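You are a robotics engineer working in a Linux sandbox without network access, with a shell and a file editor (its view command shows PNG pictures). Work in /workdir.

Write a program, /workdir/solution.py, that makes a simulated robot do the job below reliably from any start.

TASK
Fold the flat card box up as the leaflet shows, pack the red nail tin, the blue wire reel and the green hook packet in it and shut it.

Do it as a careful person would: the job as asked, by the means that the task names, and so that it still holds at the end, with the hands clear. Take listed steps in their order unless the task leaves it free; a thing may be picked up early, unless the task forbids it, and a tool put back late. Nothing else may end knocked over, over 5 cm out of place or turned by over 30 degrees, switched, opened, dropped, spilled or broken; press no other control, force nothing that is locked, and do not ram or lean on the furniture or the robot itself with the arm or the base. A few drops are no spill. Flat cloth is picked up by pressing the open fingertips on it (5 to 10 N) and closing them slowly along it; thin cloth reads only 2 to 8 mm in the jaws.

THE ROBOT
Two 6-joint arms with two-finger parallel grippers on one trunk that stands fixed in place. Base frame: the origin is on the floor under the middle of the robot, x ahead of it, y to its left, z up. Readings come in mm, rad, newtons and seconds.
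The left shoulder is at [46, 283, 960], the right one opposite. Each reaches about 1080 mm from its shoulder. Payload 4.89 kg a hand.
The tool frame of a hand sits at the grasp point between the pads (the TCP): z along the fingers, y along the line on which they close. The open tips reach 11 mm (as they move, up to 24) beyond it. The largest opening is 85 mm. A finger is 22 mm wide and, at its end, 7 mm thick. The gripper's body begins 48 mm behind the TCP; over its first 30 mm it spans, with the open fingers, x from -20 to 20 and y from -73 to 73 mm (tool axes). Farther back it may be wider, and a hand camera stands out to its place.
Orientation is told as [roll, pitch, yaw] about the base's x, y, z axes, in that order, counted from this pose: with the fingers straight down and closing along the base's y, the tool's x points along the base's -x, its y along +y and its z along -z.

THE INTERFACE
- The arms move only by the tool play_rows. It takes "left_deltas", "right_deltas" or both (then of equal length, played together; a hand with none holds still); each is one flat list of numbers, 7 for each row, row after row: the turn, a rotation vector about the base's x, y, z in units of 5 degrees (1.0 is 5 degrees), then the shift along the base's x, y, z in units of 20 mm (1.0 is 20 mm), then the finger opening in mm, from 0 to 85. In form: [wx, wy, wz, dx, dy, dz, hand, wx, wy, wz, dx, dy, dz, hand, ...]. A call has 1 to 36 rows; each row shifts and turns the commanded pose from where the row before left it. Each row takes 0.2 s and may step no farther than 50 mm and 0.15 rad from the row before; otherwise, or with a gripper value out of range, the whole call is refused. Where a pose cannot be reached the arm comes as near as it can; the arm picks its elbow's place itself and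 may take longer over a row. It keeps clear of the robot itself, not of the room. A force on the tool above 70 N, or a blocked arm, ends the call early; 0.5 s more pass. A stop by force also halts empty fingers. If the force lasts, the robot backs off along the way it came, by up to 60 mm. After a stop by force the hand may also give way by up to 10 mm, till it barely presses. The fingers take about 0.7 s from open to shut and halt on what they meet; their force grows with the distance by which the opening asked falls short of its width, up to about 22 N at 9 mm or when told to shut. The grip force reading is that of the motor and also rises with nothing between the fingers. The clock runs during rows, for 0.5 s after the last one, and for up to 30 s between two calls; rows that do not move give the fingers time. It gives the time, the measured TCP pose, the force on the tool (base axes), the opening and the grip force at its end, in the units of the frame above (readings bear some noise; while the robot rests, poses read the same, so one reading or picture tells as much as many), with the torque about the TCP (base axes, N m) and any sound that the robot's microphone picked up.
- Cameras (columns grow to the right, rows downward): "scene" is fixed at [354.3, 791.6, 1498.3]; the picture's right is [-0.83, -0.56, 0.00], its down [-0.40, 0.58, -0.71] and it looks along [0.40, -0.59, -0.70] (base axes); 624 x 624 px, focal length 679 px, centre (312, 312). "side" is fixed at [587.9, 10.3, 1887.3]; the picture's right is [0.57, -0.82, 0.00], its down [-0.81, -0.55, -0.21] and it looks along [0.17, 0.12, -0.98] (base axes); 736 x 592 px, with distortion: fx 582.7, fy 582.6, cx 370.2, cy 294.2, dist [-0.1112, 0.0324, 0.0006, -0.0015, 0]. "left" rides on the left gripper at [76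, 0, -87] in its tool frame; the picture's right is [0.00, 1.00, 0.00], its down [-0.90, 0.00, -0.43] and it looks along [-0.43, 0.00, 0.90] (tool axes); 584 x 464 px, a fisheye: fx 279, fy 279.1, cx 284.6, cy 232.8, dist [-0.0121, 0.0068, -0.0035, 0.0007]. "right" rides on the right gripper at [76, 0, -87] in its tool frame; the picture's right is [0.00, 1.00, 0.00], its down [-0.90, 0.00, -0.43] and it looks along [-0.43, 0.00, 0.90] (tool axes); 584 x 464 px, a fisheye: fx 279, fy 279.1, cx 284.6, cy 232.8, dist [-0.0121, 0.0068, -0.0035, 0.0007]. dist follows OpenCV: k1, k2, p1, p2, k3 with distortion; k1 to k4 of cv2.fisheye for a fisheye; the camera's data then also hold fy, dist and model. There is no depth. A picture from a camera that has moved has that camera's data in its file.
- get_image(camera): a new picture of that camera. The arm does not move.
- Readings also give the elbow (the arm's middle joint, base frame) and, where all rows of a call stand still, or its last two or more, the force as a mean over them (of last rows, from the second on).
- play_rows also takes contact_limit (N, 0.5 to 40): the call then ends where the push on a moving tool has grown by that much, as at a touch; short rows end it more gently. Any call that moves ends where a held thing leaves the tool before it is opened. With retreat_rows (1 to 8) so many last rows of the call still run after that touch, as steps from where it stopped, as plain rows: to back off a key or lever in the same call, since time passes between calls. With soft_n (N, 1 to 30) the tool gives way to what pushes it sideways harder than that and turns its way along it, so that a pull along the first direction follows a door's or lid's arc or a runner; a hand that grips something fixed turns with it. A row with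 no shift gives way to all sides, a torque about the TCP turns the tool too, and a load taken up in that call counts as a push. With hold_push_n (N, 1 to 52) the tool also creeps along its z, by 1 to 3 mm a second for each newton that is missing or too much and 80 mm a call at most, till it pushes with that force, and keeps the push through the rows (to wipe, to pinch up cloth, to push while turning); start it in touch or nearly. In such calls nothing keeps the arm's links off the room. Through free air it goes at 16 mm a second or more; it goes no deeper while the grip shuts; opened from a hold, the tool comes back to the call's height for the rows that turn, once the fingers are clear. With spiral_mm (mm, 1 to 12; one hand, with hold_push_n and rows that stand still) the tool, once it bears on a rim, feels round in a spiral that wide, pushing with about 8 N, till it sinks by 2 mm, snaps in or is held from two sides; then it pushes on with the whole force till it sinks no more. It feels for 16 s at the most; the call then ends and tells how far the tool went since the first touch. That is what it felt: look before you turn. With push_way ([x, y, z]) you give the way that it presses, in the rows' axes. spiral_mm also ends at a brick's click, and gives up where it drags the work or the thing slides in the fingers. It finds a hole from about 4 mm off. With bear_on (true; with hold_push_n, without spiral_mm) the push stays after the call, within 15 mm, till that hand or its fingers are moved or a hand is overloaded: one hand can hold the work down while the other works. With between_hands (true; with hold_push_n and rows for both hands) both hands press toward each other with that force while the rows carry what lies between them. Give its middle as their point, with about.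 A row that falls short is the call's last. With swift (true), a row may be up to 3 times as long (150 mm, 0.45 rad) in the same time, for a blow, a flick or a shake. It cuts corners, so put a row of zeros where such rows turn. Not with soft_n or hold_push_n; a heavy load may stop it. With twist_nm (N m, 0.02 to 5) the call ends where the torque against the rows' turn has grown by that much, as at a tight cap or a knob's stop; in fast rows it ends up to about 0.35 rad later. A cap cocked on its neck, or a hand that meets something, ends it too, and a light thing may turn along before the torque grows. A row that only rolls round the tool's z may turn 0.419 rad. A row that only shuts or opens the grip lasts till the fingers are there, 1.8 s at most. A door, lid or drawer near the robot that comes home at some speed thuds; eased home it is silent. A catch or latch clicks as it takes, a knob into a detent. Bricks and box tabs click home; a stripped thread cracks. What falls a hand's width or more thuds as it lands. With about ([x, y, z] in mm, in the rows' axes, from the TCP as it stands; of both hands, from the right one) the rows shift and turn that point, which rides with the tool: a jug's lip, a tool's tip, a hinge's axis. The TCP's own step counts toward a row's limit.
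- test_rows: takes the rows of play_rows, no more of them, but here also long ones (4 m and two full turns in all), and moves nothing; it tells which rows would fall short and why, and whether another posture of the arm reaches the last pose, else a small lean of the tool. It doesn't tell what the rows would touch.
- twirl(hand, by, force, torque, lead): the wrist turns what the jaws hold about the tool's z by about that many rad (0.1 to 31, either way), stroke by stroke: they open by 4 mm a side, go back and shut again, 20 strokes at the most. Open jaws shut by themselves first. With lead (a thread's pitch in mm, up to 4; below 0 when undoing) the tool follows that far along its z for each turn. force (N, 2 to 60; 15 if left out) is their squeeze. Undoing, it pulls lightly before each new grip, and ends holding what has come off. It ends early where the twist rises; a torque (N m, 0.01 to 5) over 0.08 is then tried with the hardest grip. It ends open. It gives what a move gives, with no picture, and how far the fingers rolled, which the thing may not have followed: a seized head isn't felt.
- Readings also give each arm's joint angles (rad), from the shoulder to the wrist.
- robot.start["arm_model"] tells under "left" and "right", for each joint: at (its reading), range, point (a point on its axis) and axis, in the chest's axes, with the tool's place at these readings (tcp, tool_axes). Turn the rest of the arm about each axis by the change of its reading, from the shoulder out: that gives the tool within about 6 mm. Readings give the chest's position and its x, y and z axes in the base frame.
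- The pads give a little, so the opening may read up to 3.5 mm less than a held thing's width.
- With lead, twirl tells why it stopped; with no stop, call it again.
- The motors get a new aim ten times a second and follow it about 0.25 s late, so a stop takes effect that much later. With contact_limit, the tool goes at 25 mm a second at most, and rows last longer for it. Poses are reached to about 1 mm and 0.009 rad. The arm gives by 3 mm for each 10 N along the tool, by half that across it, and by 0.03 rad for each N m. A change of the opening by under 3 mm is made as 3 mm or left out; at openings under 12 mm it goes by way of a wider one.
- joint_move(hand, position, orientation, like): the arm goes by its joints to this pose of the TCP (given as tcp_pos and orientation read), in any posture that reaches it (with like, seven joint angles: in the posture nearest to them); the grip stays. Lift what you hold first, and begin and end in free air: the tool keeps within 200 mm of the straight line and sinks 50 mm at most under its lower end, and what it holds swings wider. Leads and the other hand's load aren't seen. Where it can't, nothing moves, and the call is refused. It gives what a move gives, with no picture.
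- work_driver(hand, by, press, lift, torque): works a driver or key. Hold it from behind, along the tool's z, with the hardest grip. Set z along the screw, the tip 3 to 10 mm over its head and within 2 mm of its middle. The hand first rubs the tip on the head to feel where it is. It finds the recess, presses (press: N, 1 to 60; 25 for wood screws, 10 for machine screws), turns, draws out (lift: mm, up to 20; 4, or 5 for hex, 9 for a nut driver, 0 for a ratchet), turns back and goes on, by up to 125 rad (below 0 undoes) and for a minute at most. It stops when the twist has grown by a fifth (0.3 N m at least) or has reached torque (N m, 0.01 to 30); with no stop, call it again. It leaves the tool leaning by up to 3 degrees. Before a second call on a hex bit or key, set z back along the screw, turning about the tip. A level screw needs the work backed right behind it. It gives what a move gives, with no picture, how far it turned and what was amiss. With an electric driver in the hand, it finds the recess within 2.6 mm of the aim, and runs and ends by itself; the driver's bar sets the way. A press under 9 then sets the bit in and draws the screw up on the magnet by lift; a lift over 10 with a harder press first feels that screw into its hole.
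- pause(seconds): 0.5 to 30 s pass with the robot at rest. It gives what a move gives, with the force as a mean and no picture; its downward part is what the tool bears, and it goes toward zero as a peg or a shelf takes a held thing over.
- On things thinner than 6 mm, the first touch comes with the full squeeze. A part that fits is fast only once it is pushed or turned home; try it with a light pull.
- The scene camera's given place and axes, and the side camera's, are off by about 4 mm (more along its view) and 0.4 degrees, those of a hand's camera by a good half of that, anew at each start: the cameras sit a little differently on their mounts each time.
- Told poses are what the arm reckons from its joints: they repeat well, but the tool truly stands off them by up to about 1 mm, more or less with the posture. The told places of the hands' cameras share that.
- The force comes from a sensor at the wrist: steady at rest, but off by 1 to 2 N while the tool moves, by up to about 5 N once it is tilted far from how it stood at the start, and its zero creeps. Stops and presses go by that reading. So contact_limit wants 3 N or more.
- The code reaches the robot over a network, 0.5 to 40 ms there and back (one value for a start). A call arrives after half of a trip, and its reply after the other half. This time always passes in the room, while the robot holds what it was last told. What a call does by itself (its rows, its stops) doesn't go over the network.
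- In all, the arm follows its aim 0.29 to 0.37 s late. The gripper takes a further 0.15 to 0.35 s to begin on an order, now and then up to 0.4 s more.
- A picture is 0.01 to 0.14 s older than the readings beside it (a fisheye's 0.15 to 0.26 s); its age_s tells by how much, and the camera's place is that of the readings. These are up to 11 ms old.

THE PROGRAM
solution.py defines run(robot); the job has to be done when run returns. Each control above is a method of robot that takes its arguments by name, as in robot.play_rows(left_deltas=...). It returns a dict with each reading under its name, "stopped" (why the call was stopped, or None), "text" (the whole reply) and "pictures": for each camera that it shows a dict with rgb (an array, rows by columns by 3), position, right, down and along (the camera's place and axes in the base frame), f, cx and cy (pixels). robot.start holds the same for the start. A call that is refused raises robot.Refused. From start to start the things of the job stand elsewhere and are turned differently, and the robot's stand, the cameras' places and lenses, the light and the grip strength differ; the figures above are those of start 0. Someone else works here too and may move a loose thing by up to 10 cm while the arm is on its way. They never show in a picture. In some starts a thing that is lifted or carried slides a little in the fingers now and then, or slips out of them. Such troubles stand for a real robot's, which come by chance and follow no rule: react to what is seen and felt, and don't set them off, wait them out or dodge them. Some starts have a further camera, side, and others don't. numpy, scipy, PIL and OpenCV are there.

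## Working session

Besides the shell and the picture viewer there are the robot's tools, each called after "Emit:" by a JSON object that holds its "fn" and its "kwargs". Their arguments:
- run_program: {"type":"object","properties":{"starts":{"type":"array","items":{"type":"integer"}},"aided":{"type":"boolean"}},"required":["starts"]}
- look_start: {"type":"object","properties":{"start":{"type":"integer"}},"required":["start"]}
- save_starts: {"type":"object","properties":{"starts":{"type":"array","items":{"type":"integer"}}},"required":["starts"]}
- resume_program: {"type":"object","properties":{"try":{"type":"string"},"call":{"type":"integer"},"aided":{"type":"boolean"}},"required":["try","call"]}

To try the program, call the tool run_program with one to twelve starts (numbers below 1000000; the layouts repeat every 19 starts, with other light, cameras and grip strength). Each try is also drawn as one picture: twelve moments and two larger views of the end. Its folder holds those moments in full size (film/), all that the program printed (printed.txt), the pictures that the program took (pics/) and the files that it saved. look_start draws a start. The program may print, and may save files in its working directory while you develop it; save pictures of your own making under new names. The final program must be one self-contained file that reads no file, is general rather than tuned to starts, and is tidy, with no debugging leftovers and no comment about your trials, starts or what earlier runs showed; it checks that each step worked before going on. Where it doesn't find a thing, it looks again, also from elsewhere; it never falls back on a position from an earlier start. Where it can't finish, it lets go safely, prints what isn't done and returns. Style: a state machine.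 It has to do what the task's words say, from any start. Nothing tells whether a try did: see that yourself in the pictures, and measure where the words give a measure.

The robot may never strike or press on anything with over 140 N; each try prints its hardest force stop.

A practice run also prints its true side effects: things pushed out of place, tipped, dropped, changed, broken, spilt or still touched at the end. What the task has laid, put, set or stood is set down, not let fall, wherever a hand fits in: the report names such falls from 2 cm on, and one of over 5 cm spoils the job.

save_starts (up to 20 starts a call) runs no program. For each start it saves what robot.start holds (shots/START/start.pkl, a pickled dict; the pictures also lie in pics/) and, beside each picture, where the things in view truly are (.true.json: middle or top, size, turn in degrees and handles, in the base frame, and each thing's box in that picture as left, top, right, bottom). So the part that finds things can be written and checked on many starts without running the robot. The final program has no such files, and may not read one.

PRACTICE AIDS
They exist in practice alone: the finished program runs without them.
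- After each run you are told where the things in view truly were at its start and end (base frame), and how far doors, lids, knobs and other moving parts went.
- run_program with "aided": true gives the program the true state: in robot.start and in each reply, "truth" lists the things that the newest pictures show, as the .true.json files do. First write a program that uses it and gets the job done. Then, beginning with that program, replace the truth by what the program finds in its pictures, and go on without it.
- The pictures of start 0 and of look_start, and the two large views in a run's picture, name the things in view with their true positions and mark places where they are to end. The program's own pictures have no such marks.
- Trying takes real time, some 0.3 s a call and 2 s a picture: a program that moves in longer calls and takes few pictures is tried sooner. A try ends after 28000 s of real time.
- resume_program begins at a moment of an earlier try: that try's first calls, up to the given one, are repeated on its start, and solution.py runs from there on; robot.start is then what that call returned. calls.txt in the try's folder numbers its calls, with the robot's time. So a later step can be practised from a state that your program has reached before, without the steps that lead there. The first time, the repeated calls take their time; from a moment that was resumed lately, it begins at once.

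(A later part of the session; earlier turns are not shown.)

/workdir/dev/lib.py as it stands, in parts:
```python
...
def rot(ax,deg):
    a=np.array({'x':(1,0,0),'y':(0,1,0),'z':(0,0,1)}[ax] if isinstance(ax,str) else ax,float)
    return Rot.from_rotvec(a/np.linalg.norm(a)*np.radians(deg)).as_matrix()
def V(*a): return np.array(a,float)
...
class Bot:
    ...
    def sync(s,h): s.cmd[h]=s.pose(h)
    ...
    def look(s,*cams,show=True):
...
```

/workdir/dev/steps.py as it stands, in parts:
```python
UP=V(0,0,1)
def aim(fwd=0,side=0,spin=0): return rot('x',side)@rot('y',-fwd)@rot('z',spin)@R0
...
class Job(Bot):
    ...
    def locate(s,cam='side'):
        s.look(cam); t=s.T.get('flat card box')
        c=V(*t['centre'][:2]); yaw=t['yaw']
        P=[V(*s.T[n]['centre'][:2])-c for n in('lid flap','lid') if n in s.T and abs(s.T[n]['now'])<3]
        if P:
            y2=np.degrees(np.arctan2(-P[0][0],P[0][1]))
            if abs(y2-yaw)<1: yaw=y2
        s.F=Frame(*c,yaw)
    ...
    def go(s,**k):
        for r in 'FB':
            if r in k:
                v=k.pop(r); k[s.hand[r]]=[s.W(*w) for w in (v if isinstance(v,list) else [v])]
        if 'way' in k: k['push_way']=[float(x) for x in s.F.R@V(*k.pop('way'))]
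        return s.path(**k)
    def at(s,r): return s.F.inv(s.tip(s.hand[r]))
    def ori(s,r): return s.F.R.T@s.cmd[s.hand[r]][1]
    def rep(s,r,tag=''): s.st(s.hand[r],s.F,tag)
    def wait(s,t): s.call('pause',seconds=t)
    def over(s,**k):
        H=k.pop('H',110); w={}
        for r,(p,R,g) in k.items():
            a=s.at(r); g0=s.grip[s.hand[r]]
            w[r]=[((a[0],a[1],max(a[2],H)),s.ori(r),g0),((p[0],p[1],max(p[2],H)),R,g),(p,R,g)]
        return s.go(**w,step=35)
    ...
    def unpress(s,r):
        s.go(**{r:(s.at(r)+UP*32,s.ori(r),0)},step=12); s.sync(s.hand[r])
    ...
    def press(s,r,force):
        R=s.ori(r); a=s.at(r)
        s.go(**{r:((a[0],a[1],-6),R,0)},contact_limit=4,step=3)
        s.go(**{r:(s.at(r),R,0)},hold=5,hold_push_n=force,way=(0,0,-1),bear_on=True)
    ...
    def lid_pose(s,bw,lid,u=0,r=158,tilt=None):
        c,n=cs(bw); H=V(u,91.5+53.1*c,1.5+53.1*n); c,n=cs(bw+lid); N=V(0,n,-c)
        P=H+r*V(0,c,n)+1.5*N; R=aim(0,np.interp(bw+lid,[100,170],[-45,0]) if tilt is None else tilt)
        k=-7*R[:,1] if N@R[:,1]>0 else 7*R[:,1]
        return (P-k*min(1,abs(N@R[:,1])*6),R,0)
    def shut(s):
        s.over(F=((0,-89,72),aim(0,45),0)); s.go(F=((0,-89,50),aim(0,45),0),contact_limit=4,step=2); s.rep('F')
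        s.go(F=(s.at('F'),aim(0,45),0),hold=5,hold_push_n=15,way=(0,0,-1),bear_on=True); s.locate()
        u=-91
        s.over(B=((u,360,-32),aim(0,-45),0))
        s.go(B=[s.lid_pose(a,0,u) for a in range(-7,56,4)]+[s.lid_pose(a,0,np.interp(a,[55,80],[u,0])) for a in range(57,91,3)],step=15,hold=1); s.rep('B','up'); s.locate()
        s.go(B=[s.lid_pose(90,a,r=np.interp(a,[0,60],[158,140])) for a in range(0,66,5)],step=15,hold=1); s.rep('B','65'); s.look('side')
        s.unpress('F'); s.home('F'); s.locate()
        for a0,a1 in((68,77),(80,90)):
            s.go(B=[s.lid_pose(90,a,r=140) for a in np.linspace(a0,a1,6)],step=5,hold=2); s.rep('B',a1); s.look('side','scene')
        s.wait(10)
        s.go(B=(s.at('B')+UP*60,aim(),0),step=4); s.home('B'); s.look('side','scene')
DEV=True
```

Emit:
{"fn": "resume_program", "kwargs": {"try": "020_start5", "call": 168, "aided": true}}

```text
start 5: the program ran to its end; ended at 445 s after 24 calls; force stops 2, the hardest at 73 N; side effects: none; picture: runs/021_start5/film.png
truly, at the start (base frame, mm): flat card box middle [793.0, -33.0, 741.0], turned -2.0 degrees; red nail tin middle [762.0, -495.0, 751.0], turned -174.0 degrees; flat card box inside top [793.0, -31.0, 743.0], turned -2.0 degrees; blue wire reel middle [742.0, -347.0, 751.0], turned -79.0 degrees; green hook packet middle [732.0, 471.0, 751.0], turned -25.0 degrees; flat card box left front ear middle [660.0, -145.0, 741.0], turned to -0.0 degrees (shut 90.0, open 0.0); flat card box inner wall middle [786.0, -210.0, 741.0], turned to -0.0 degrees (shut 90.0, open 0.0); flat card box left lid wing middle [685.0, 207.0, 741.0], turned to 0.0 degrees (shut 90.0, open 0.0); flat card box left back ear middle [670.0, 90.0, 741.0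], turned to 0.0 degrees (shut 90.0, open 0.0); flat card box wall top middle [787.0, -181.0, 741.0], turned to -0.0 degrees (shut 90.0, open 0.0); flat card box front wall middle [788.0, -151.0, 741.0], turned to -0.0 degrees (shut 90.0, open 0.0); flat card box lid middle [802.0, 198.0, 741.0], turned to 0.0 degrees (shut 90.0, open 0.0); flat card box left side middle [665.0, -28.0, 741.0], turned to -0.0 degrees (shut 90.0, open 0.0); flat card box back wall middle [798.0, 85.0, 741.0], turned to -0.0 degrees (shut 90.0, open 0.0); flat card box lid flap middle [807.0, 307.0, 741.0], turned to 0.0 degrees (shut 90.0, open 0.0); flat card box right front ear middle [916.0, -155.0, 741.0], turned to -0.0 degrees (shut 90.0, open 0.0)
truly, at the end (base frame, mm): flat card box middle [737.0, 29.0, 741.0], turned -2.0 degrees; red nail tin middle [762.0, -495.0, 751.0], turned -174.0 degrees; flat card box inside top [737.0, 30.0, 743.0], turned -2.0 degrees; blue wire reel middle [742.0, -347.0, 751.0], turned -79.0 degrees; green hook packet middle [732.0, 471.0, 751.0], turned -25.0 degrees; flat card box lid flap middle [745.0, 342.0, 763.0], turned to 100.1 degrees (shut 90.0, open 0.0); flat card box left lid wing middle [648.0, 266.0, 762.0], turned to 94.9 degrees (shut 90.0, open 0.0); flat card box lid middle [743.0, 260.0, 741.0], turned to -0.0 degrees (shut 90.0, open 0.0); flat card box wall top middle [734.0, -60.0, 795.0], turned to 86.2 degrees (shut 90.0, open 0.0); flat card box front wall middle [734.0, -63.0, 768.0], turned to 89.5 degrees (shut 90.0, open 0.0); flat card box right lid wing middle [837.0, 261.0, 762.0], turned to 98.2 degrees (shut 90.0, open 0.0); flat card box inner wall middle [734.0, -56.0, 769.0], turned to 93.0 degrees (shut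 90.0, open 0.0); flat card box left front ear middle [662.0, -58.0, 769.0], turned to 89.6 degrees (shut 90.0, open 0.0); flat card box back wall middle [740.0, 147.0, 741.0], turned to 0.0 degrees (shut 90.0, open 0.0); flat card box left back ear middle [666.0, 119.0, 769.0], turned to 90.8 degrees (shut 90.0, open 0.0); flat card box right back ear middle [811.0, 115.0, 768.0], turned to 91.0 degrees (shut 90.0, open 0.0)
truly, parts that move: flat card box left front ear turns from 90 (shut) to 0 (open) degrees: -0 at the start, -0 to 90 on the way, 89.6 at the end; flat card box inner wall turns from 90 (shut) to 0 (open) degrees: -0 at the start, -0 to 101.5 on the way, 93 at the end; flat card box left lid wing turns from 90 (shut) to 0 (open) degrees: 0 at the start, 0 to 160.9 on the way, 94.9 at the end; flat card box left back ear turns from 90 (shut) to 0 (open) degrees: 0 at the start, 0 to 90.9 on the way, 90.8 at the end; flat card box wall top turns from 90 (shut) to 0 (open) degrees: -0 at the start, -0 to 86.3 on the way, 86.2 at the end; flat card box front wall turns from 90 (shut) to 0 (open) degrees: -0 at the start, -0 to 90.4 on the way, 89.5 at the end; flat card box lid turns from 90 (shut) to 0 (open) degrees: 0 at the start, -0.3 to 0.2 on the way, -0 at the end; flat card box left side turns from 90 (shut) to 0 (open) degrees: -0 at the start, -0 to 89.2 on the way, 89 at the end
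```

```bash
cd /workdir; ./L | sed 's/[LR]FE=[0-9.]* //g; s/[LR]S=[0-9.]* //g'; ./M scene 3
```

```text
/workdir/runs/021_start5
[1]    T ([736.0, 21.0, 742.0], -1.0, 0) FW=89.5 IW=93.0 LLW=94.9 LF=100.0 RLW=98.2 WT=86.2
[3]  right tip [  0.2 -88.6  58. ] F [-0.8 -1.8  3.1] w 0.0 t 403.1
[5]    T ([736.0, 29.0, 741.0], -1.0, 0) FW=89.5 IW=93.0 LBE=90.8 LLW=94.9 LF=100.0 RBE=91.0 WT=86.2
[6]    note ['stopped in row 11 (left hand): the force on the tool passed its limit at 70 N (the readings are from after the']
[7]    note ['stopped in row 6 (left hand): the force on the tool passed its limit at 73 N (the readings are from after the ']
[7] up left tip [-86.9 340.5   2.8] F [-1.7 -4.5  3.1] w 0.0 t 409.4
[8]    T ([736.0, 29.0, 741.0], -1.0, 0) FW=89.5 IW=93.0 LBE=90.8 LLW=94.9 LF=100.0 RBE=91.0 WT=86.2
[9] 65 left tip [ -0.7 -27.2 112.8] F [ 0.  -1.6 -0.6] w 0.0 t 418.3
[10]    T ([737.0, 29.0, 741.0], -2.0, 0) FW=89.5 IW=93.0 LBE=90.8 LLW=94.9 RBE=91.0 WT=86.2
[13]    T ([737.0, 29.0, 741.0], -2.0, 0) FW=89.5 IW=93.0 LBE=90.8 LLW=94.9 RBE=91.0 WT=86.2
[14] 77 left tip [ -0.5 -36.4  86.4] F [-0.2 -0.4 -0.5] w 0.0 t 424.2
[16]    T ([737.0, 29.0, 741.0], -2.0, 0) FW=89.5 IW=93.0 LBE=90.8 RBE=91.0 RLW=98.2 WT=86.2
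[17] 90 left tip [ -0.6 -48.   55.5] F [ 0.1 -0.1 -1. ] w 0.0 t 427.7
[19]    T ([737.0, 29.0, 741.0], -2.0, 0) FW=89.5 IW=93.0 LBE=90.8 RBE=91.0 RLW=98.2 WT=86.2
[24]    T ([737.0, 29.0, 741.0], -2.0, 0) FW=89.5 IW=93.0 LBE=90.8 LLW=94.9 LF=100.1 RBE=91.0 RLW=98.2 WT=86.2
['224_scene.png', '227_scene.png', '232_scene.png']
```

View /tmp/a.png

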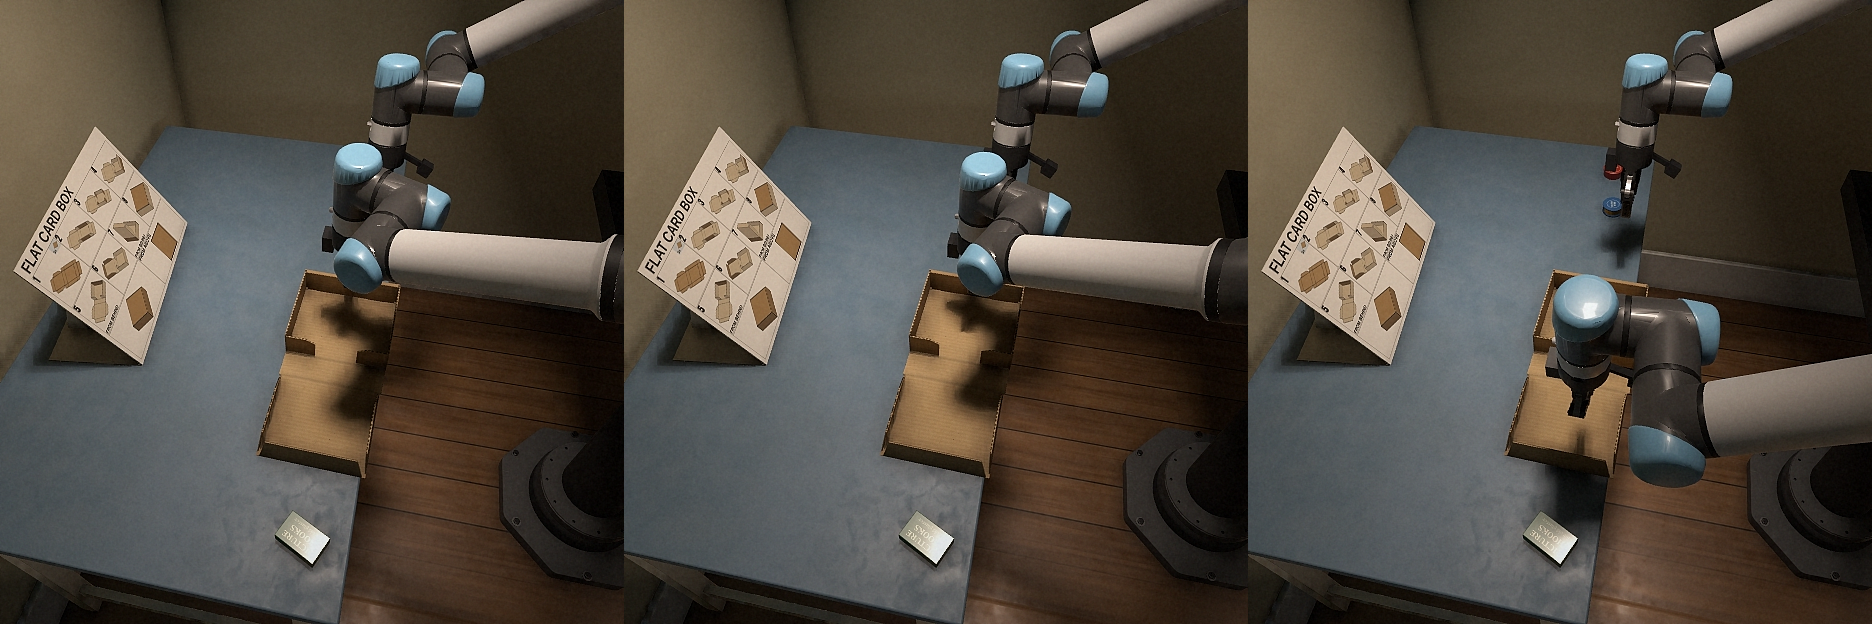

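```bash
cd /workdir; python3 - <<'E'
s=open('dev/steps.py').read()
a=s.index("    def shut(s):"); b=s.index("DEV=True")
s=s[:a]+'''    def tilt_lid(s,hv,top=40):
        def P(a,w,back=0):
            Q=rot('x',a); R=Q@aim(0,5)
            return (V(0,hv,1.5)+Q@V(0,315.6-hv,24)-back*R[:,2],R,w)
        s.over(B=P(0,36),H=80)
        s.go(B=P(0,0),hold=4); s.rep('B','flap grip')
        s.go(B=[P(a,0) for a in range(4,top+1,4)],hold=1); s.look('side')
        s.go(B=[P(a,0) for a in range(top-4,top//2-1,-4)]+[P(top//2,30)],hold=3)
        s.go(B=P(top//2,30,45),step=15)
    def shut(s):
        s.over(F=((0,-10,18),aim(0,35),0)); s.press('F',20); s.locate()
        s.tilt_lid(91.5); s.look('side')
        R=aim(0,-45)
        s.go(B=[((0,350,130),aim(0,-10),0),((0,350,22),R,0),s.lid_pose(6,0)],step=25)
        s.go(B=[s.lid_pose(a,0) for a in range(9,91,3)],step=15,hold=1); s.rep('B','up'); s.locate()
        s.go(B=[s.lid_pose(90,a,r=np.interp(a,[0,60],[158,140])) for a in range(0,36,5)],step=15,hold=1); s.rep('B','35'); s.look('side')
        s.unpress('F'); s.go(F=[((0,-70,90),aim(0,35),0),((0,-200,130),aim(0,20),0)]); s.locate()
        for a0,a1 in((38,65),(68,77),(80,90)):
            s.go(B=[s.lid_pose(90,a,r=140) for a in np.linspace(a0,a1,6)],step=8,hold=2); s.rep('B',a1); s.locate()
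        s.wait(10)
        s.go(B=(s.at('B')+UP*60,aim(),0),step=4); s.look('side'); s.over(B=((0,350,250),aim(),0),H=250); s.look('side','scene')
'''+s[b:]
open('dev/steps.py','w').write(s)
E
./B
```

```text
(no output)
```

Emit:
{"fn": "resume_program", "kwargs": {"try": "020_start5", "call": 168, "aided": true}}

```text
start 5: the program ran to its end; ended at 458 s after 32 calls; force stops 0; side effects: none; picture: runs/022_start5/film.png
truly, at the start (base frame, mm): flat card box middle [793.0, -33.0, 741.0], turned -2.0 degrees; red nail tin middle [762.0, -495.0, 751.0], turned -174.0 degrees; flat card box inside top [793.0, -31.0, 743.0], turned -2.0 degrees; blue wire reel middle [742.0, -347.0, 751.0], turned -79.0 degrees; green hook packet middle [732.0, 471.0, 751.0], turned -25.0 degrees; flat card box left front ear middle [660.0, -145.0, 741.0], turned to -0.0 degrees (shut 90.0, open 0.0); flat card box inner wall middle [786.0, -210.0, 741.0], turned to -0.0 degrees (shut 90.0, open 0.0); flat card box left lid wing middle [685.0, 207.0, 741.0], turned to 0.0 degrees (shut 90.0, open 0.0); flat card box left back ear middle [670.0, 90.0, 741.0], turned to 0.0 degrees (shut 90.0, open 0.0); flat card box wall top middle [787.0, -181.0, 741.0], turned to -0.0 degrees (shut 90.0, open 0.0); flat card box front wall middle [788.0, -151.0, 741.0], turned to -0.0 degrees (shut 90.0, open 0.0); flat card box lid middle [802.0, 198.0, 741.0], turned to 0.0 degrees (shut 90.0, open 0.0); flat card box left side middle [665.0, -28.0, 741.0], turned to -0.0 degrees (shut 90.0, open 0.0); flat card box back wall middle [798.0, 85.0, 741.0], turned to -0.0 degrees (shut 90.0, open 0.0); flat card box lid flap middle [807.0, 307.0, 741.0],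 turned to 0.0 degrees (shut 90.0, open 0.0); flat card box right front ear middle [916.0, -155.0, 741.0], turned to -0.0 degrees (shut 90.0, open 0.0)
truly, at the end (base frame, mm): flat card box middle [736.0, 19.0, 741.0], turned -1.0 degrees; red nail tin middle [762.0, -495.0, 751.0], turned -174.0 degrees; flat card box inside top [736.0, 20.0, 743.0], turned -1.0 degrees; blue wire reel middle [742.0, -347.0, 751.0], turned -79.0 degrees; green hook packet middle [732.0, 471.0, 751.0], turned -25.0 degrees; flat card box wall top middle [734.0, -70.0, 794.0], turned to 94.5 degrees (shut 90.0, open 0.0); flat card box front wall middle [734.0, -73.0, 768.0], turned to 89.5 degrees (shut 90.0, open 0.0); flat card box inner wall middle [735.0, -66.0, 768.0], turned to 84.7 degrees (shut 90.0, open 0.0); flat card box left front ear middle [662.0, -68.0, 768.0], turned to 89.6 degrees (shut 90.0, open 0.0); flat card box lid flap middle [743.0, 330.0, 779.0], turned to 100.1 degrees (shut 90.0, open 0.0); flat card box right side middle [838.0, 16.0, 768.0], turned to 90.0 degrees (shut 90.0, open 0.0); flat card box left side middle [635.0, 21.0, 768.0], turned to 89.8 degrees (shut 90.0, open 0.0); flat card box right lid wing middle [835.0, 249.0, 773.0], turned to 98.2 degrees (shut 90.0, open 0.0); flat card box left lid wing middle [646.0, 253.0, 773.0], turned to 94.8 degrees (shut 90.0, open 0.0); flat card box lid middle [741.0, 249.0, 752.0], turned to -1.1 degrees (shut 90.0, open 0.0); flat card box right back ear middle [810.0, 105.0, 768.0], turned to 91.1 degrees (shut 90.0, open 0.0)
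truly, parts that move: flat card box left front ear turns from 90 (shut) to 0 (open) degrees: -0 at the start, -0 to 90.1 on the way, 89.6 at the end; flat card box inner wall turns from 90 (shut) to 0 (open) degrees: -0 at the start, -0 to 93 on the way, 84.7 at the end; flat card box left lid wing turns from 90 (shut) to 0 (open) degrees: 0 at the start, 0 to 94.9 on the way, 94.8 at the end; flat card box left back ear turns from 90 (shut) to 0 (open) degrees: 0 at the start, 0 to 90.8 on the way, 90.8 at the end; flat card box wall top turns from 90 (shut) to 0 (open) degrees: -0 at the start, -0 to 94.5 on the way, 94.5 at the end; flat card box front wall turns from 90 (shut) to 0 (open) degrees: -0 at the start, -0 to 89.8 on the way, 89.5 at the end; flat card box lid turns from 90 (shut) to 0 (open) degrees: 0 at the start, -2.2 to 14.7 on the way, -1.1 at the end; flat card box left side turns from 90 (shut) to 0 (open) degrees: -0 at the start, -0 to 89.8 on the way, 89.8 at the end
```

```bash
cd /workdir; ./L | sed 's/[LR]FE=[0-9.]* //g; s/[LR]S=[0-9.]* //g; s/[FI]W=[0-9.]* //g'; ./M scene 1
```

```text
/workdir/runs/022_start5
[1]    T ([736.0, 21.0, 742.0], -1.0, 0) LLW=94.9 LF=100.0 RLW=98.2 WT=86.2
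[5]    T ([736.0, 20.0, 742.0], -1.0, 1) LBE=90.8 LLW=94.9 LF=100.0 RBE=91.1 WT=93.3
[7] flap grip left tip [ -0.7 315.6  25.6] F [ 0.3 -0.4  0. ] w 2.9 t 407.5
[9]    T ([737.0, 20.0, 744.0], -1.0, 2) LLW=94.9 LID=14.7 LF=92.9 RBE=91.1 RLW=98.2 WT=94.1
[12]    T ([737.0, 19.0, 742.0], -1.0, 0) BW=2.6 LBE=90.8 LID=-2.2 LF=94.6 RBE=91.1 WT=94.5
[14] up left tip [ -1.2  98.1 208.2] F [ 0.4 -3.5 -2.2] w 0.0 t 424.5
[15]    T ([737.0, 19.0, 742.0], -1.0, 0) BW=5.2 LBE=90.8 LLW=94.8 RBE=91.1 WT=94.5
[16] 35 left tip [ -0.6  14.6 173.4] F [ 0.8 -2.1 -2.5] w 0.0 t 427.0
[17]    T ([737.0, 19.0, 742.0], -1.0, 0) BW=5.2 LBE=90.8 RBE=91.1 RLW=98.2 WT=94.5
[20]    T ([736.0, 19.0, 741.0], -1.0, 0) BW=5.0 LBE=90.8 LID=-1.1 RBE=91.1 RLW=98.2 WT=94.5
[21] 65 left tip [ -0.9 -27.8 115.7] F [ 0.3 -0.4 -0.6] w 0.0 t 434.6
[22]    T ([736.0, 19.0, 741.0], -1.0, 0) BW=5.0 LBE=90.8 LLW=94.8 LID=-1.1 RBE=91.1 WT=94.5
[23] 77 left tip [ -1.4 -37.6  89.1] F [ 0.1 -0.6 -0.5] w 0.0 t 436.9
[24]    T ([736.0, 19.0, 741.0], -1.0, 0) BW=5.0 LBE=90.8 LLW=94.8 LID=-1.1 RBE=91.1 WT=94.5
[25] 90 left tip [ -0.8 -48.1  57.2] F [-0.3 -0.   0.2] w 0.0 t 439.2
[26]    T ([736.0, 19.0, 741.0], -1.0, 0) BW=5.0 LBE=90.8 LLW=94.8 LID=-1.1 RBE=91.1 WT=94.5
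[29]    T ([736.0, 19.0, 741.0], -1.0, 0) BW=5.0 LBE=90.8 LLW=94.8 LID=-1.1 RBE=91.1 WT=94.5
[32]    T ([736.0, 19.0, 741.0], -1.0, 0) LLW=94.8 LID=-1.1 LF=100.1 RBE=91.1 RLW=98.2 WT=94.5
['242_scene.png']
```

View /tmp/a.png

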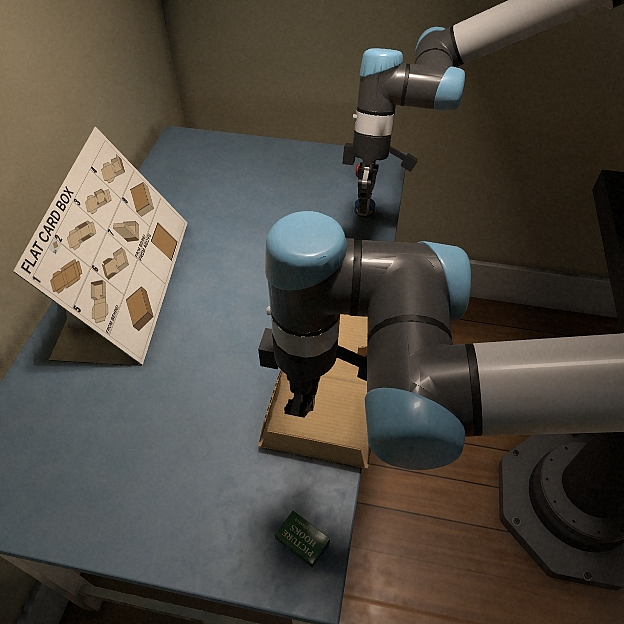

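```bash
cd /workdir; python3 - <<'E'
s=open('dev/steps.py').read()
a=s.index("    def tilt_lid(s"); b=s.index("DEV=True")
s=s[:a]+'''    def tilt_lid(s,hv,top=88):
        def P(a,w,back=0):
            Q=rot('x',a); R=Q@aim(0,-38,-90)
            return (V(-96,hv,1.5)+Q@V(0,238-hv,20)-back*R[:,2],R,w)
        s.over(B=P(0,30,45),H=90); s.go(B=P(0,30),step=15)
        s.go(B=P(0,0),hold=4); s.rep('B','wing grip')
        s.go(B=[P(a,0) for a in range(4,top+1,4)],hold=1); s.rep('B'); s.look('side')
        s.go(B=[P(a,0) for a in range(top-4,43,-4)]+[P(44,30)],hold=3)
        s.go(B=P(44,30,60),step=15)
    def hold_front(s):
        s.over(F=((0,-88.2,30),aim(),36)); s.go(F=((0,-88.2,30),aim(),0),hold=4); s.rep('F','front grip')
    def shut(s):
        s.hold_front(); s.locate()
        s.tilt_lid(91.5); s.look('side')
        R=aim(0,-45)
        s.go(B=[((-90,250,260),aim(0,-10,-45),0),((0,350,220),aim(0,-20),0),((0,340,90),R,0),s.lid_pose(22,0)],step=35)
        s.go(B=[s.lid_pose(a,0) for a in range(24,91,3)],step=15,hold=1); s.rep('B','up'); s.locate()
        s.go(B=[s.lid_pose(90,a,r=np.interp(a,[0,60],[158,140])) for a in range(0,26,5)],step=15,hold=1); s.rep('B','25'); s.look('side')
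        s.go(F=((0,-88.2,30),aim(),30),hold=3); s.go(F=[((0,-88.2,66),aim(),30),((0,-220,110),aim(0,15),0)]); s.locate()
        for a0,a1 in((30,65),(68,77),(80,90)):
            s.go(B=[s.lid_pose(90,a,r=140) for a in np.linspace(a0,a1,6)],step=8,hold=2); s.rep('B',a1); s.locate()
        s.wait(10)
        s.go(B=(s.at('B')+UP*60,aim(),0),step=4); s.look('side'); s.over(B=((0,350,250),aim(),0),H=250); s.look('side','scene')
'''+s[b:]
open('dev/steps.py','w').write(s)
E
./B
```

```text
(no output)
```

Emit:
{"fn": "resume_program", "kwargs": {"try": "020_start5", "call": 168, "aided": true}}

```text
start 5: the program ran to its end; ended at 462 s after 32 calls; force stops 0; side effects: none; picture: runs/023_start5/film.png
truly, at the start (base frame, mm): flat card box middle [793.0, -33.0, 741.0], turned -2.0 degrees; red nail tin middle [762.0, -495.0, 751.0], turned -174.0 degrees; flat card box inside top [793.0, -31.0, 743.0], turned -2.0 degrees; blue wire reel middle [742.0, -347.0, 751.0], turned -79.0 degrees; green hook packet middle [732.0, 471.0, 751.0], turned -25.0 degrees; flat card box left front ear middle [660.0, -145.0, 741.0], turned to -0.0 degrees (shut 90.0, open 0.0); flat card box inner wall middle [786.0, -210.0, 741.0], turned to -0.0 degrees (shut 90.0, open 0.0); flat card box left lid wing middle [685.0, 207.0, 741.0], turned to 0.0 degrees (shut 90.0, open 0.0); flat card box left back ear middle [670.0, 90.0, 741.0], turned to 0.0 degrees (shut 90.0, open 0.0); flat card box wall top middle [787.0, -181.0, 741.0], turned to -0.0 degrees (shut 90.0, open 0.0); flat card box front wall middle [788.0, -151.0, 741.0], turned to -0.0 degrees (shut 90.0, open 0.0); flat card box lid middle [802.0, 198.0, 741.0], turned to 0.0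 degrees (shut 90.0, open 0.0); flat card box left side middle [665.0, -28.0, 741.0], turned to -0.0 degrees (shut 90.0, open 0.0); flat card box back wall middle [798.0, 85.0, 741.0], turned to -0.0 degrees (shut 90.0, open 0.0); flat card box lid flap middle [807.0, 307.0, 741.0], turned to 0.0 degrees (shut 90.0, open 0.0); flat card box right front ear middle [916.0, -155.0, 741.0], turned to -0.0 degrees (shut 90.0, open 0.0)
truly, at the end (base frame, mm): flat card box middle [735.0, 21.0, 741.0], turned -1.0 degrees; red nail tin middle [762.0, -495.0, 751.0], turned -174.0 degrees; flat card box inside top [735.0, 23.0, 743.0], turned -1.0 degrees; blue wire reel middle [742.0, -347.0, 751.0], turned -79.0 degrees; green hook packet middle [732.0, 471.0, 751.0], turned -25.0 degrees; flat card box wall top middle [733.0, -67.0, 795.0], turned to 85.8 degrees (shut 90.0, open 0.0); flat card box front wall middle [733.0, -71.0, 768.0], turned to 89.5 degrees (shut 90.0, open 0.0); flat card box lid flap middle [741.0, 305.0, 855.0], turned to 100.4 degrees (shut 90.0, open 0.0); flat card box inner wall middle [734.0, -64.0, 769.0], turned to 93.4 degrees (shut 90.0, open 0.0); flat card box left front ear middle [661.0, -66.0, 768.0], turned to 89.6 degrees (shut 90.0, open 0.0); flat card box lid middle [740.0, 239.0, 801.0], turned to -0.5 degrees (shut 90.0, open 0.0); flat card box right lid wing middle [834.0, 232.0, 821.0], turned to 98.1 degrees (shut 90.0, open 0.0); flat card box left lid wing middle [643.0, 236.0, 821.0], turned to 90.4 degrees (shut 90.0, open 0.0); flat card box left side middle [633.0, 23.0, 768.0], turned to 89.1 degrees (shut 90.0, open 0.0); flat card box right side middle [837.0, 19.0, 768.0], turned to 90.0 degrees (shut 90.0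, open 0.0); flat card box left back ear middle [664.0, 110.0, 768.0], turned to 90.8 degrees (shut 90.0, open 0.0)
truly, parts that move: flat card box left front ear turns from 90 (shut) to 0 (open) degrees: -0 at the start, -0 to 89.9 on the way, 89.6 at the end; flat card box inner wall turns from 90 (shut) to 0 (open) degrees: -0 at the start, -0 to 94.2 on the way, 93.4 at the end; flat card box left lid wing turns from 90 (shut) to 0 (open) degrees: 0 at the start, 0 to 94.9 on the way, 90.4 at the end; flat card box left back ear turns from 90 (shut) to 0 (open) degrees: 0 at the start, 0 to 90.8 on the way, 90.8 at the end; flat card box wall top turns from 90 (shut) to 0 (open) degrees: -0 at the start, -0 to 86.4 on the way, 85.8 at the end; flat card box front wall turns from 90 (shut) to 0 (open) degrees: -0 at the start, -0 to 90.4 on the way, 89.5 at the end; flat card box lid turns from 90 (shut) to 0 (open) degrees: 0 at the start, -2.8 to 3.1 on the way, -0.5 at the end; flat card box left side turns from 90 (shut) to 0 (open) degrees: -0 at the start, -0 to 89.1 on the way, 89.1 at the end
```

```bash
cd /workdir; ./L | sed 's/[LR]FE=[0-9.]* //g; s/[LR]S=[0-9.]* //g; s/[FI]W=[0-9.]* //g'; ./M scene 1
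```

```text
/workdir/runs/023_start5
[1]    T ([736.0, 21.0, 742.0], -1.0, 0) LLW=94.9 LF=100.0 RLW=98.2 WT=86.2
[3] front grip right tip [  0.3 -88.2  29.6] F [-0.4 -0.7  0. ] w 9.7 t 402.2
[4]    T ([736.0, 21.0, 742.0], -1.0, 0) LBE=90.8 LLW=94.9 LF=100.0 RBE=91.0 WT=86.3
[7] wing grip left tip [-97.  238.6  22.4] F [ 1.2 -2.3 -0.7] w 2.9 t 411.4
[7]    GAP -70 in row 22
[8]    note ['left hand out of reach, approached as far as the arm can: row 20 (row 20: the arm would meet the other arm; sh']
[8]  left tip [-97.1 105.7 150.3] F [-4.5  4.1  2.1] w 2.9 t 416.1
[9]    T ([736.0, 21.0, 743.0], -1.0, 1) BW=73.7 LBE=90.8 LLW=90.4 LID=3.1 LF=100.0 WT=86.4
[9]    GAP -46 in row 0
[10]    note ['left hand out of reach, approached as far as the arm can: row 1 (row 1: the arm would meet the other arm; shor']
[12]    T ([735.0, 22.0, 742.0], -1.0, 0) LBE=90.8 LLW=90.4 LID=-2.8 LF=99.9 RBE=91.0 WT=86.4
[14] up left tip [  0.4  97.7 206.5] F [ 1.3 -2.7 -1.1] w 0.0 t 429.1
[15]    T ([735.0, 21.0, 742.0], -1.0, 0) LBE=90.8 LLW=90.4 RBE=91.0 RLW=98.1 WT=86.3
[16] 25 left tip [  0.2  34.7 187. ] F [ 0.9 -1.9 -1.1] w 0.0 t 431.2
[17]    T ([735.0, 21.0, 742.0], -1.0, 0) BW=25.5 LBE=90.8 RBE=91.0 RLW=98.1 WT=86.3
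[20]    T ([735.0, 21.0, 741.0], -1.0, 0) BW=25.4 LBE=90.8 RBE=91.0 RLW=98.1 WT=85.8
[21] 65 left tip [  0.6 -28.5 113.3] F [ 0.1 -0.3 -0.3] w 0.0 t 438.9
[22]    T ([735.0, 21.0, 741.0], -1.0, 0) BW=25.4 LBE=90.8 RBE=91.0 RLW=98.1 WT=85.8
[23] 77 left tip [  0.8 -37.9  87.2] F [-0.4 -0.1 -0.4] w 0.0 t 441.2
[24]    T ([735.0, 21.0, 741.0], -1.0, 0) BW=25.4 LBE=90.8 RBE=91.0 RLW=98.1 WT=85.8
[25] 90 left tip [  1.  -48.9  56.2] F [-0.2 -0.  -0.8] w 0.0 t 443.6
[26]    T ([735.0, 21.0, 741.0], -1.0, 0) BW=25.4 LBE=90.8 RBE=91.0 RLW=98.1 WT=85.8
[29]    T ([735.0, 21.0, 741.0], -1.0, 0) BW=25.4 LBE=90.8 RBE=91.0 RLW=98.1 WT=85.8
[32]    T ([735.0, 21.0, 741.0], -1.0, 0) LBE=90.8 LLW=90.4 LF=100.4 RLW=98.1 WT=85.8
['243_scene.png']
```

View /tmp/a.png

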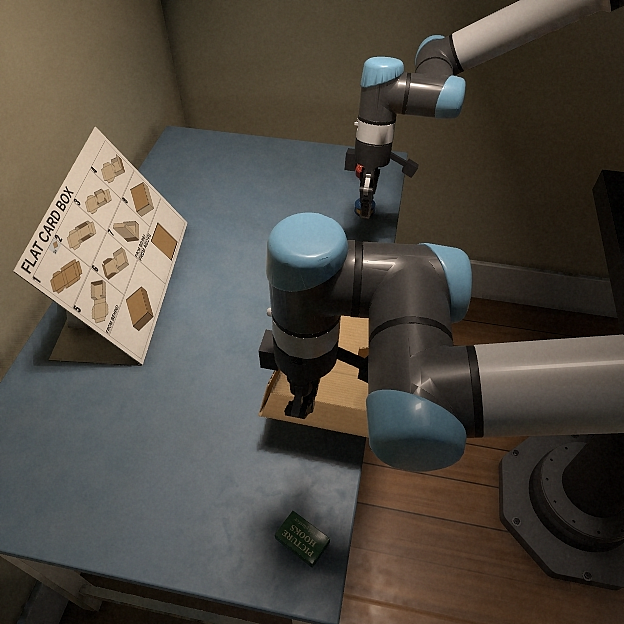

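```bash
cd /workdir; ls runs/023_start5/film | tr '\n' ' '; python3 - <<'E'
import json,glob
for f in sorted(glob.glob('/workdir/runs/023_start5/pics/*.json'))[-14:]: print(f.split('/')[-1],end=' ')
E
```

```text
00_394s.png 01_394s.png 02_416s.png 03_416s.png 04_439s.png 05_439s.png 06_462s.png 07_462s.png 08_462s.png 09_462s.png 10_462s.png 11_462s.png 209_side.json 212_side.json 218_side.json 221_side.json 224_side.json 226_side.json 229_side.json 232_side.json 234_side.json 236_side.json 239_side.json 242_side.json 243_scene.json 
```

View /workdir/runs/023_start5/film.png

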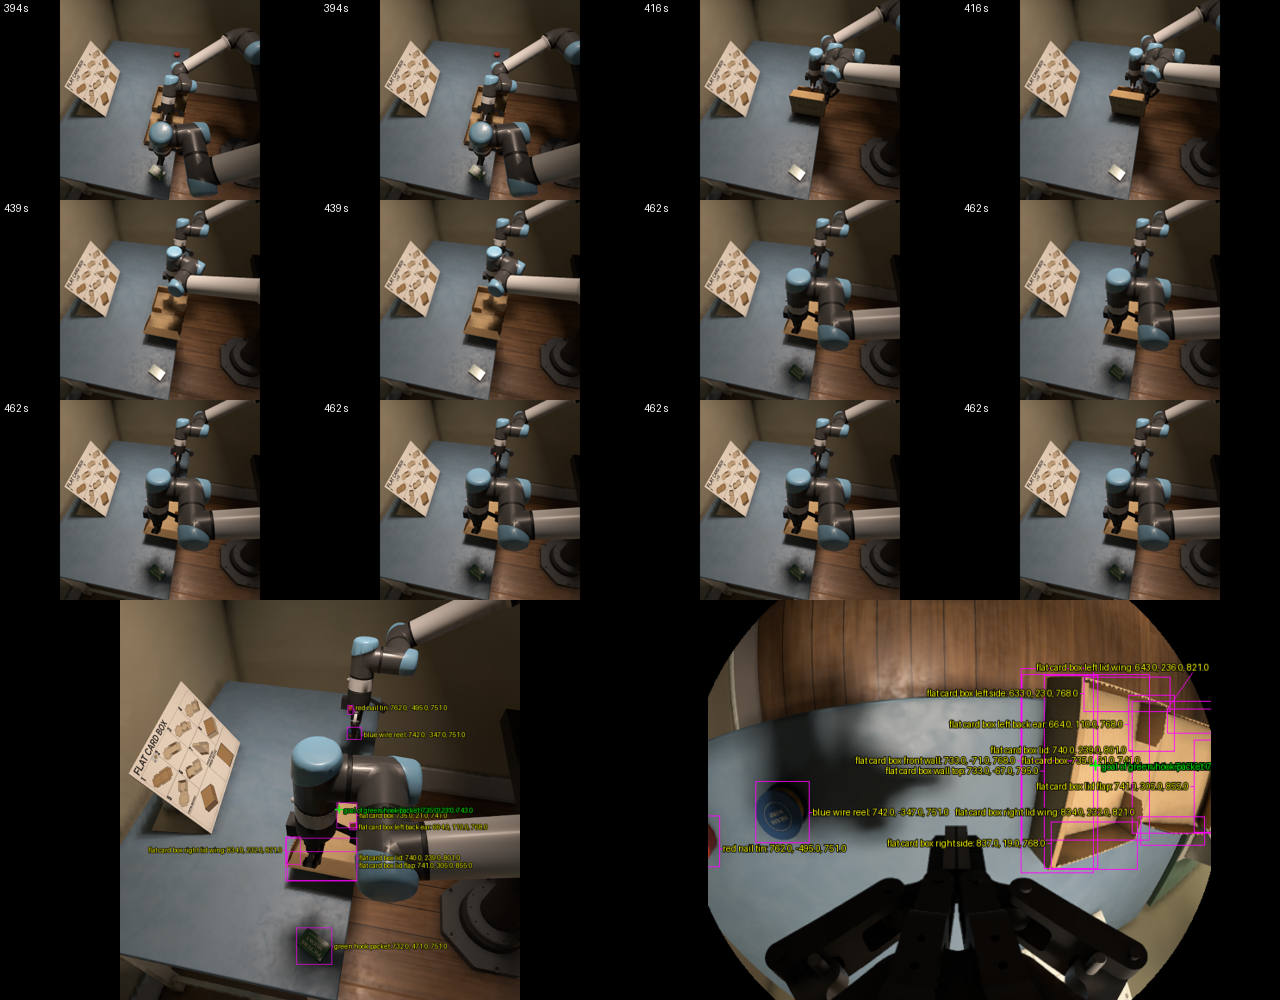

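```bash
cd /workdir; python3 - <<'E'
s=open('dev/steps.py').read()
s=s.replace("def tilt_lid(s,hv,top=88)","def tilt_lid(s,hv,top=64)").replace("range(top-4,43,-4)]+[P(44,30)]","range(top-4,23,-4)]+[P(24,30)]").replace("P(44,30,60)","P(24,30,60)")
s=s.replace("""[((-90,250,260),aim(0,-10,-45),0),((0,350,220),aim(0,-20),0),((0,340,90),R,0),s.lid_pose(22,0)]""","""[((-90,280,200),aim(0,-10,-45),0),((0,360,170),aim(0,-20),0),((0,350,35),R,0),s.lid_pose(8,0)]""").replace("range(24,91,3)","range(12,91,3)")
open('dev/steps.py','w').write(s)
E
./B
```

```text
(no output)
```

Emit:
{"fn": "resume_program", "kwargs": {"try": "020_start5", "call": 168, "aided": true}}

```text
start 5: the program ran to its end; ended at 464 s after 33 calls; force stops 2, the hardest at 78 N; side effects: kit box lid is still touched; picture: runs/024_start5/film.png
truly, at the start (base frame, mm): flat card box middle [793.0, -33.0, 741.0], turned -2.0 degrees; red nail tin middle [762.0, -495.0, 751.0], turned -174.0 degrees; flat card box inside top [793.0, -31.0, 743.0], turned -2.0 degrees; blue wire reel middle [742.0, -347.0, 751.0], turned -79.0 degrees; green hook packet middle [732.0, 471.0, 751.0], turned -25.0 degrees; flat card box left front ear middle [660.0, -145.0, 741.0], turned to -0.0 degrees (shut 90.0, open 0.0); flat card box inner wall middle [786.0, -210.0, 741.0], turned to -0.0 degrees (shut 90.0, open 0.0); flat card box left lid wing middle [685.0, 207.0, 741.0], turned to 0.0 degrees (shut 90.0, open 0.0); flat card box left back ear middle [670.0, 90.0, 741.0], turned to 0.0 degrees (shut 90.0, open 0.0); flat card box wall top middle [787.0, -181.0, 741.0], turned to -0.0 degrees (shut 90.0, open 0.0); flat card box front wall middle [788.0, -151.0, 741.0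], turned to -0.0 degrees (shut 90.0, open 0.0); flat card box lid middle [802.0, 198.0, 741.0], turned to 0.0 degrees (shut 90.0, open 0.0); flat card box left side middle [665.0, -28.0, 741.0], turned to -0.0 degrees (shut 90.0, open 0.0); flat card box back wall middle [798.0, 85.0, 741.0], turned to -0.0 degrees (shut 90.0, open 0.0); flat card box lid flap middle [807.0, 307.0, 741.0], turned to 0.0 degrees (shut 90.0, open 0.0); flat card box right front ear middle [916.0, -155.0, 741.0], turned to -0.0 degrees (shut 90.0, open 0.0)
truly, at the end (base frame, mm): flat card box middle [740.0, -300.0, 741.0], turned -3.0 degrees; red nail tin middle [762.0, -495.0, 751.0], turned -174.0 degrees; flat card box inside top [740.0, -298.0, 743.0], turned -3.0 degrees; blue wire reel middle [741.0, -419.0, 751.0], turned -82.0 degrees; green hook packet middle [732.0, 471.0, 751.0], turned -25.0 degrees; flat card box lid flap middle [744.0, -223.0, 966.0], turned to 63.6 degrees (shut 90.0, open 0.0); flat card box lid middle [746.0, -192.0, 873.0], turned to 38.1 degrees (shut 90.0, open 0.0); flat card box left lid wing middle [648.0, -207.0, 874.0], turned to 90.5 degrees (shut 90.0, open 0.0); flat card box right lid wing middle [839.0, -217.0, 874.0], turned to 98.1 degrees (shut 90.0, open 0.0); flat card box back wall middle [746.0, -194.0, 764.0], turned to 59.0 degrees (shut 90.0, open 0.0); flat card box left back ear middle [672.0, -208.0, 768.0], turned to 90.5 degrees (shut 90.0, open 0.0); flat card box right back ear middle [817.0, -216.0, 768.0], turned to 90.5 degrees (shut 90.0, open 0.0); flat card box left side middle [638.0, -294.0, 768.0], turned to 89.0 degrees (shut 90.0, open 0.0); flat card box right side middle [841.0, -305.0, 768.0], turned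 to 90.0 degrees (shut 90.0, open 0.0); flat card box wall top middle [735.0, -388.0, 795.0], turned to 85.5 degrees (shut 90.0, open 0.0); flat card box inner wall middle [736.0, -384.0, 769.0], turned to 93.7 degrees (shut 90.0, open 0.0)
truly, parts that move: flat card box left front ear turns from 90 (shut) to 0 (open) degrees: -0 at the start, -0 to 90 on the way, 89.6 at the end; flat card box inner wall turns from 90 (shut) to 0 (open) degrees: -0 at the start, -0 to 94.3 on the way, 93.7 at the end; flat card box left lid wing turns from 90 (shut) to 0 (open) degrees: 0 at the start, 0 to 94.9 on the way, 90.5 at the end; flat card box left back ear turns from 90 (shut) to 0 (open) degrees: 0 at the start, 0 to 90.8 on the way, 90.5 at the end; flat card box wall top turns from 90 (shut) to 0 (open) degrees: -0 at the start, -0 to 86.5 on the way, 85.5 at the end; flat card box front wall turns from 90 (shut) to 0 (open) degrees: -0 at the start, -0 to 90.4 on the way, 89.5 at the end; flat card box lid turns from 90 (shut) to 0 (open) degrees: 0 at the start, -1.1 to 62.5 on the way, 38.1 at the end; flat card box left side turns from 90 (shut) to 0 (open) degrees: -0 at the start, -0 to 89.1 on the way, 89 at the end
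```

```bash
cd /workdir; ./L | sed 's/[LR]FE=[0-9.]* //g; s/[LR]S=[0-9.]* //g; s/[FI]W=[0-9.]* //g'; ./M scene 1
```

```text
/workdir/runs/024_start5
[1]    T ([736.0, 21.0, 742.0], -1.0, 0) LLW=94.9 LF=100.0 RLW=98.2 WT=86.2
[3] front grip right tip [  0.3 -88.2  29.6] F [-0.4 -0.7  0. ] w 9.7 t 402.2
[4]    T ([736.0, 21.0, 742.0], -1.0, 0) LBE=90.8 LLW=94.9 LF=100.0 RBE=91.0 WT=86.3
[7] wing grip left tip [-96.7 238.4  22. ] F [ 1.1 -2.4 -0.9] w 2.9 t 411.4
[8]  left tip [-97.3 139.1 143.1] F [-2.8  4.2  0.2] w 2.9 t 415.5
[9]    T ([736.0, 21.0, 743.0], -1.0, 1) BW=59.9 LBE=90.8 LLW=90.4 LID=3.9 LF=100.0 WT=86.5
[12]    T ([736.0, 21.0, 742.0], -1.0, 0) LBE=90.8 LLW=90.5 LID=-1.0 LF=100.0 RBE=91.0 WT=86.2
[14] up left tip [ -0.3  98.3 209. ] F [ 1.9 -2.3 -2.4] w 0.0 t 431.9
[15]    T ([735.0, 21.0, 742.0], -1.0, 0) BW=82.0 LLW=90.5 LID=9.5 LF=100.0 RLW=98.2 WT=86.2
[16] 25 left tip [ -0.1  35.5 189.2] F [ 1.7 -1.  -1.1] w 0.0 t 434.0
[17]    T ([735.0, 21.0, 742.0], -1.0, 0) BW=90.5 LLW=90.5 LID=23.3 LF=100.0 RLW=98.2 WT=86.2
[20]    T ([734.0, -136.0, 741.0], 0.0, 0) LBE=90.7 LLW=90.5 LID=9.4 LF=100.0 RLW=98.1 WT=85.5
[20]    GAP -20 in row 36
[22] 65 left tip [  4.  -16.7 133.1] F [-9.6 45.1 31.7] w 0.0 t 446.2
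[23]    T ([735.0, -264.0, 741.0], -2.0, 0) BW=43.2 LBE=90.6 LLW=90.5 LID=62.5 LF=33.7 RBE=90.6 RLW=98.1 WT=85.5
[23]    GAP -79 in row 18
[24]    note ['stopped in row 4 (left hand): the force on the tool passed its limit at 77 N (the readings are from after the ']
[24] 77 left tip [  0.6 101.9 132. ] F [ 0.4  4.5 -1.6] w 2.5 t 447.6
[25]    T ([735.0, -281.0, 741.0], -2.0, 0) BW=51.0 LBE=90.6 LLW=90.5 LID=51.0 LF=44.0 RBE=90.6 RLW=98.1 WT=85.5
[25]    GAP -77 in row 16
[26]    note ['stopped in row 8 (left hand): the force on the tool passed its limit at 78 N (the readings are from after the ']
[26] 90 left tip [  6.2  92.5 129.5] F [-0.8  2.6 -0.9] w 0.0 t 449.8
[27]    T ([740.0, -299.0, 741.0], -3.0, 0) BW=55.6 LBE=90.5 LLW=90.5 LID=48.5 LF=49.1 RBE=90.5 RLW=98.1 WT=85.5
[28]    GAP -34 in row 15
[29]    note ['left hand out of reach, approached as far as the arm can: row 11 (row 11: joint 3 at its end (1 is at the shou']
[30]    T ([740.0, -299.0, 741.0], -3.0, 0) BW=59.7 LBE=90.5 LLW=90.5 LID=40.3 LF=63.5 RBE=90.5 RLW=98.1 WT=85.5
[30]    GAP -30 in row 0
[31]    note ['left hand out of reach, approached as far as the arm can: row 1 (row 1: joint 3 at its end (1 is at the should']
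[33]    T ([740.0, -300.0, 741.0], -3.0, 0) BW=59.0 LBE=90.5 LLW=90.5 LID=38.1 LF=63.6 RBE=90.5 RLW=98.1 WT=85.5
['243_scene.png']
```

View /tmp/a.png

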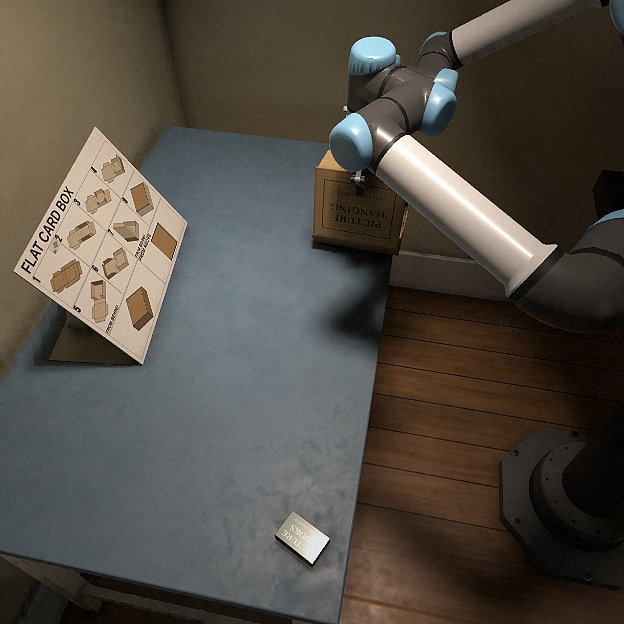

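```bash
cd /workdir
python3 - <<'E'
s=open('dev/steps.py').read()
a=s.index("    def shut(s):"); b=s.index("DEV=True")
s=s[:a]+'''    def hold_top(s,force=15):
        R=aim(0,45); s.over(F=((0,-84.5,70),R,0),H=90); s.go(F=((0,-84.5,54),R,0),contact_limit=4,step=2); s.rep('F')
        s.go(F=(s.at('F'),R,0),hold=5,hold_push_n=force,way=(0,0,-1),bear_on=True); s.rep('F')
    def shut(s):
        s.go(F=((0,-88.2,30),aim(),30),hold=3); s.hold_top(); s.locate()
        R=aim(0,-45)
        s.go(B=[((-90,280,200),aim(0,-10,-45),0),((0,360,170),aim(0,-20),0),((0,350,35),R,0),s.lid_pose(8,0)],step=35)
        s.go(B=[s.lid_pose(a,0) for a in range(12,91,3)],step=15,hold=1); s.rep('B','up'); s.locate()
        s.go(B=[s.lid_pose(90,a,r=np.interp(a,[0,60],[158,120]),tilt=np.interp(a,[0,70],[-45,-20])) for a in range(0,66,5)],step=15,hold=1); s.rep('B','65'); s.look('side')
        s.go(F=[(s.at('F')+V(0,-3,22),s.ori('F'),0),((0,-220,110),aim(0,25),0)],step=10); s.sync('right'); s.locate()
        for a0,a1 in((68,77),(80,90)):
            s.go(B=[s.lid_pose(90,a,r=120,tilt=-20) for a in np.linspace(a0,a1,6)],step=8,hold=2); s.rep('B',a1); s.look('side')
        s.wait(10)
        s.go(B=(s.at('B')+UP*60,s.ori('B'),0),step=4); s.look('side'); s.over(B=((0,350,250),aim(),0),H=250); s.look('side','scene')
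'''+s[b:]
open('dev/steps.py','w').write(s)
E
./B
```

```text
(no output)
```

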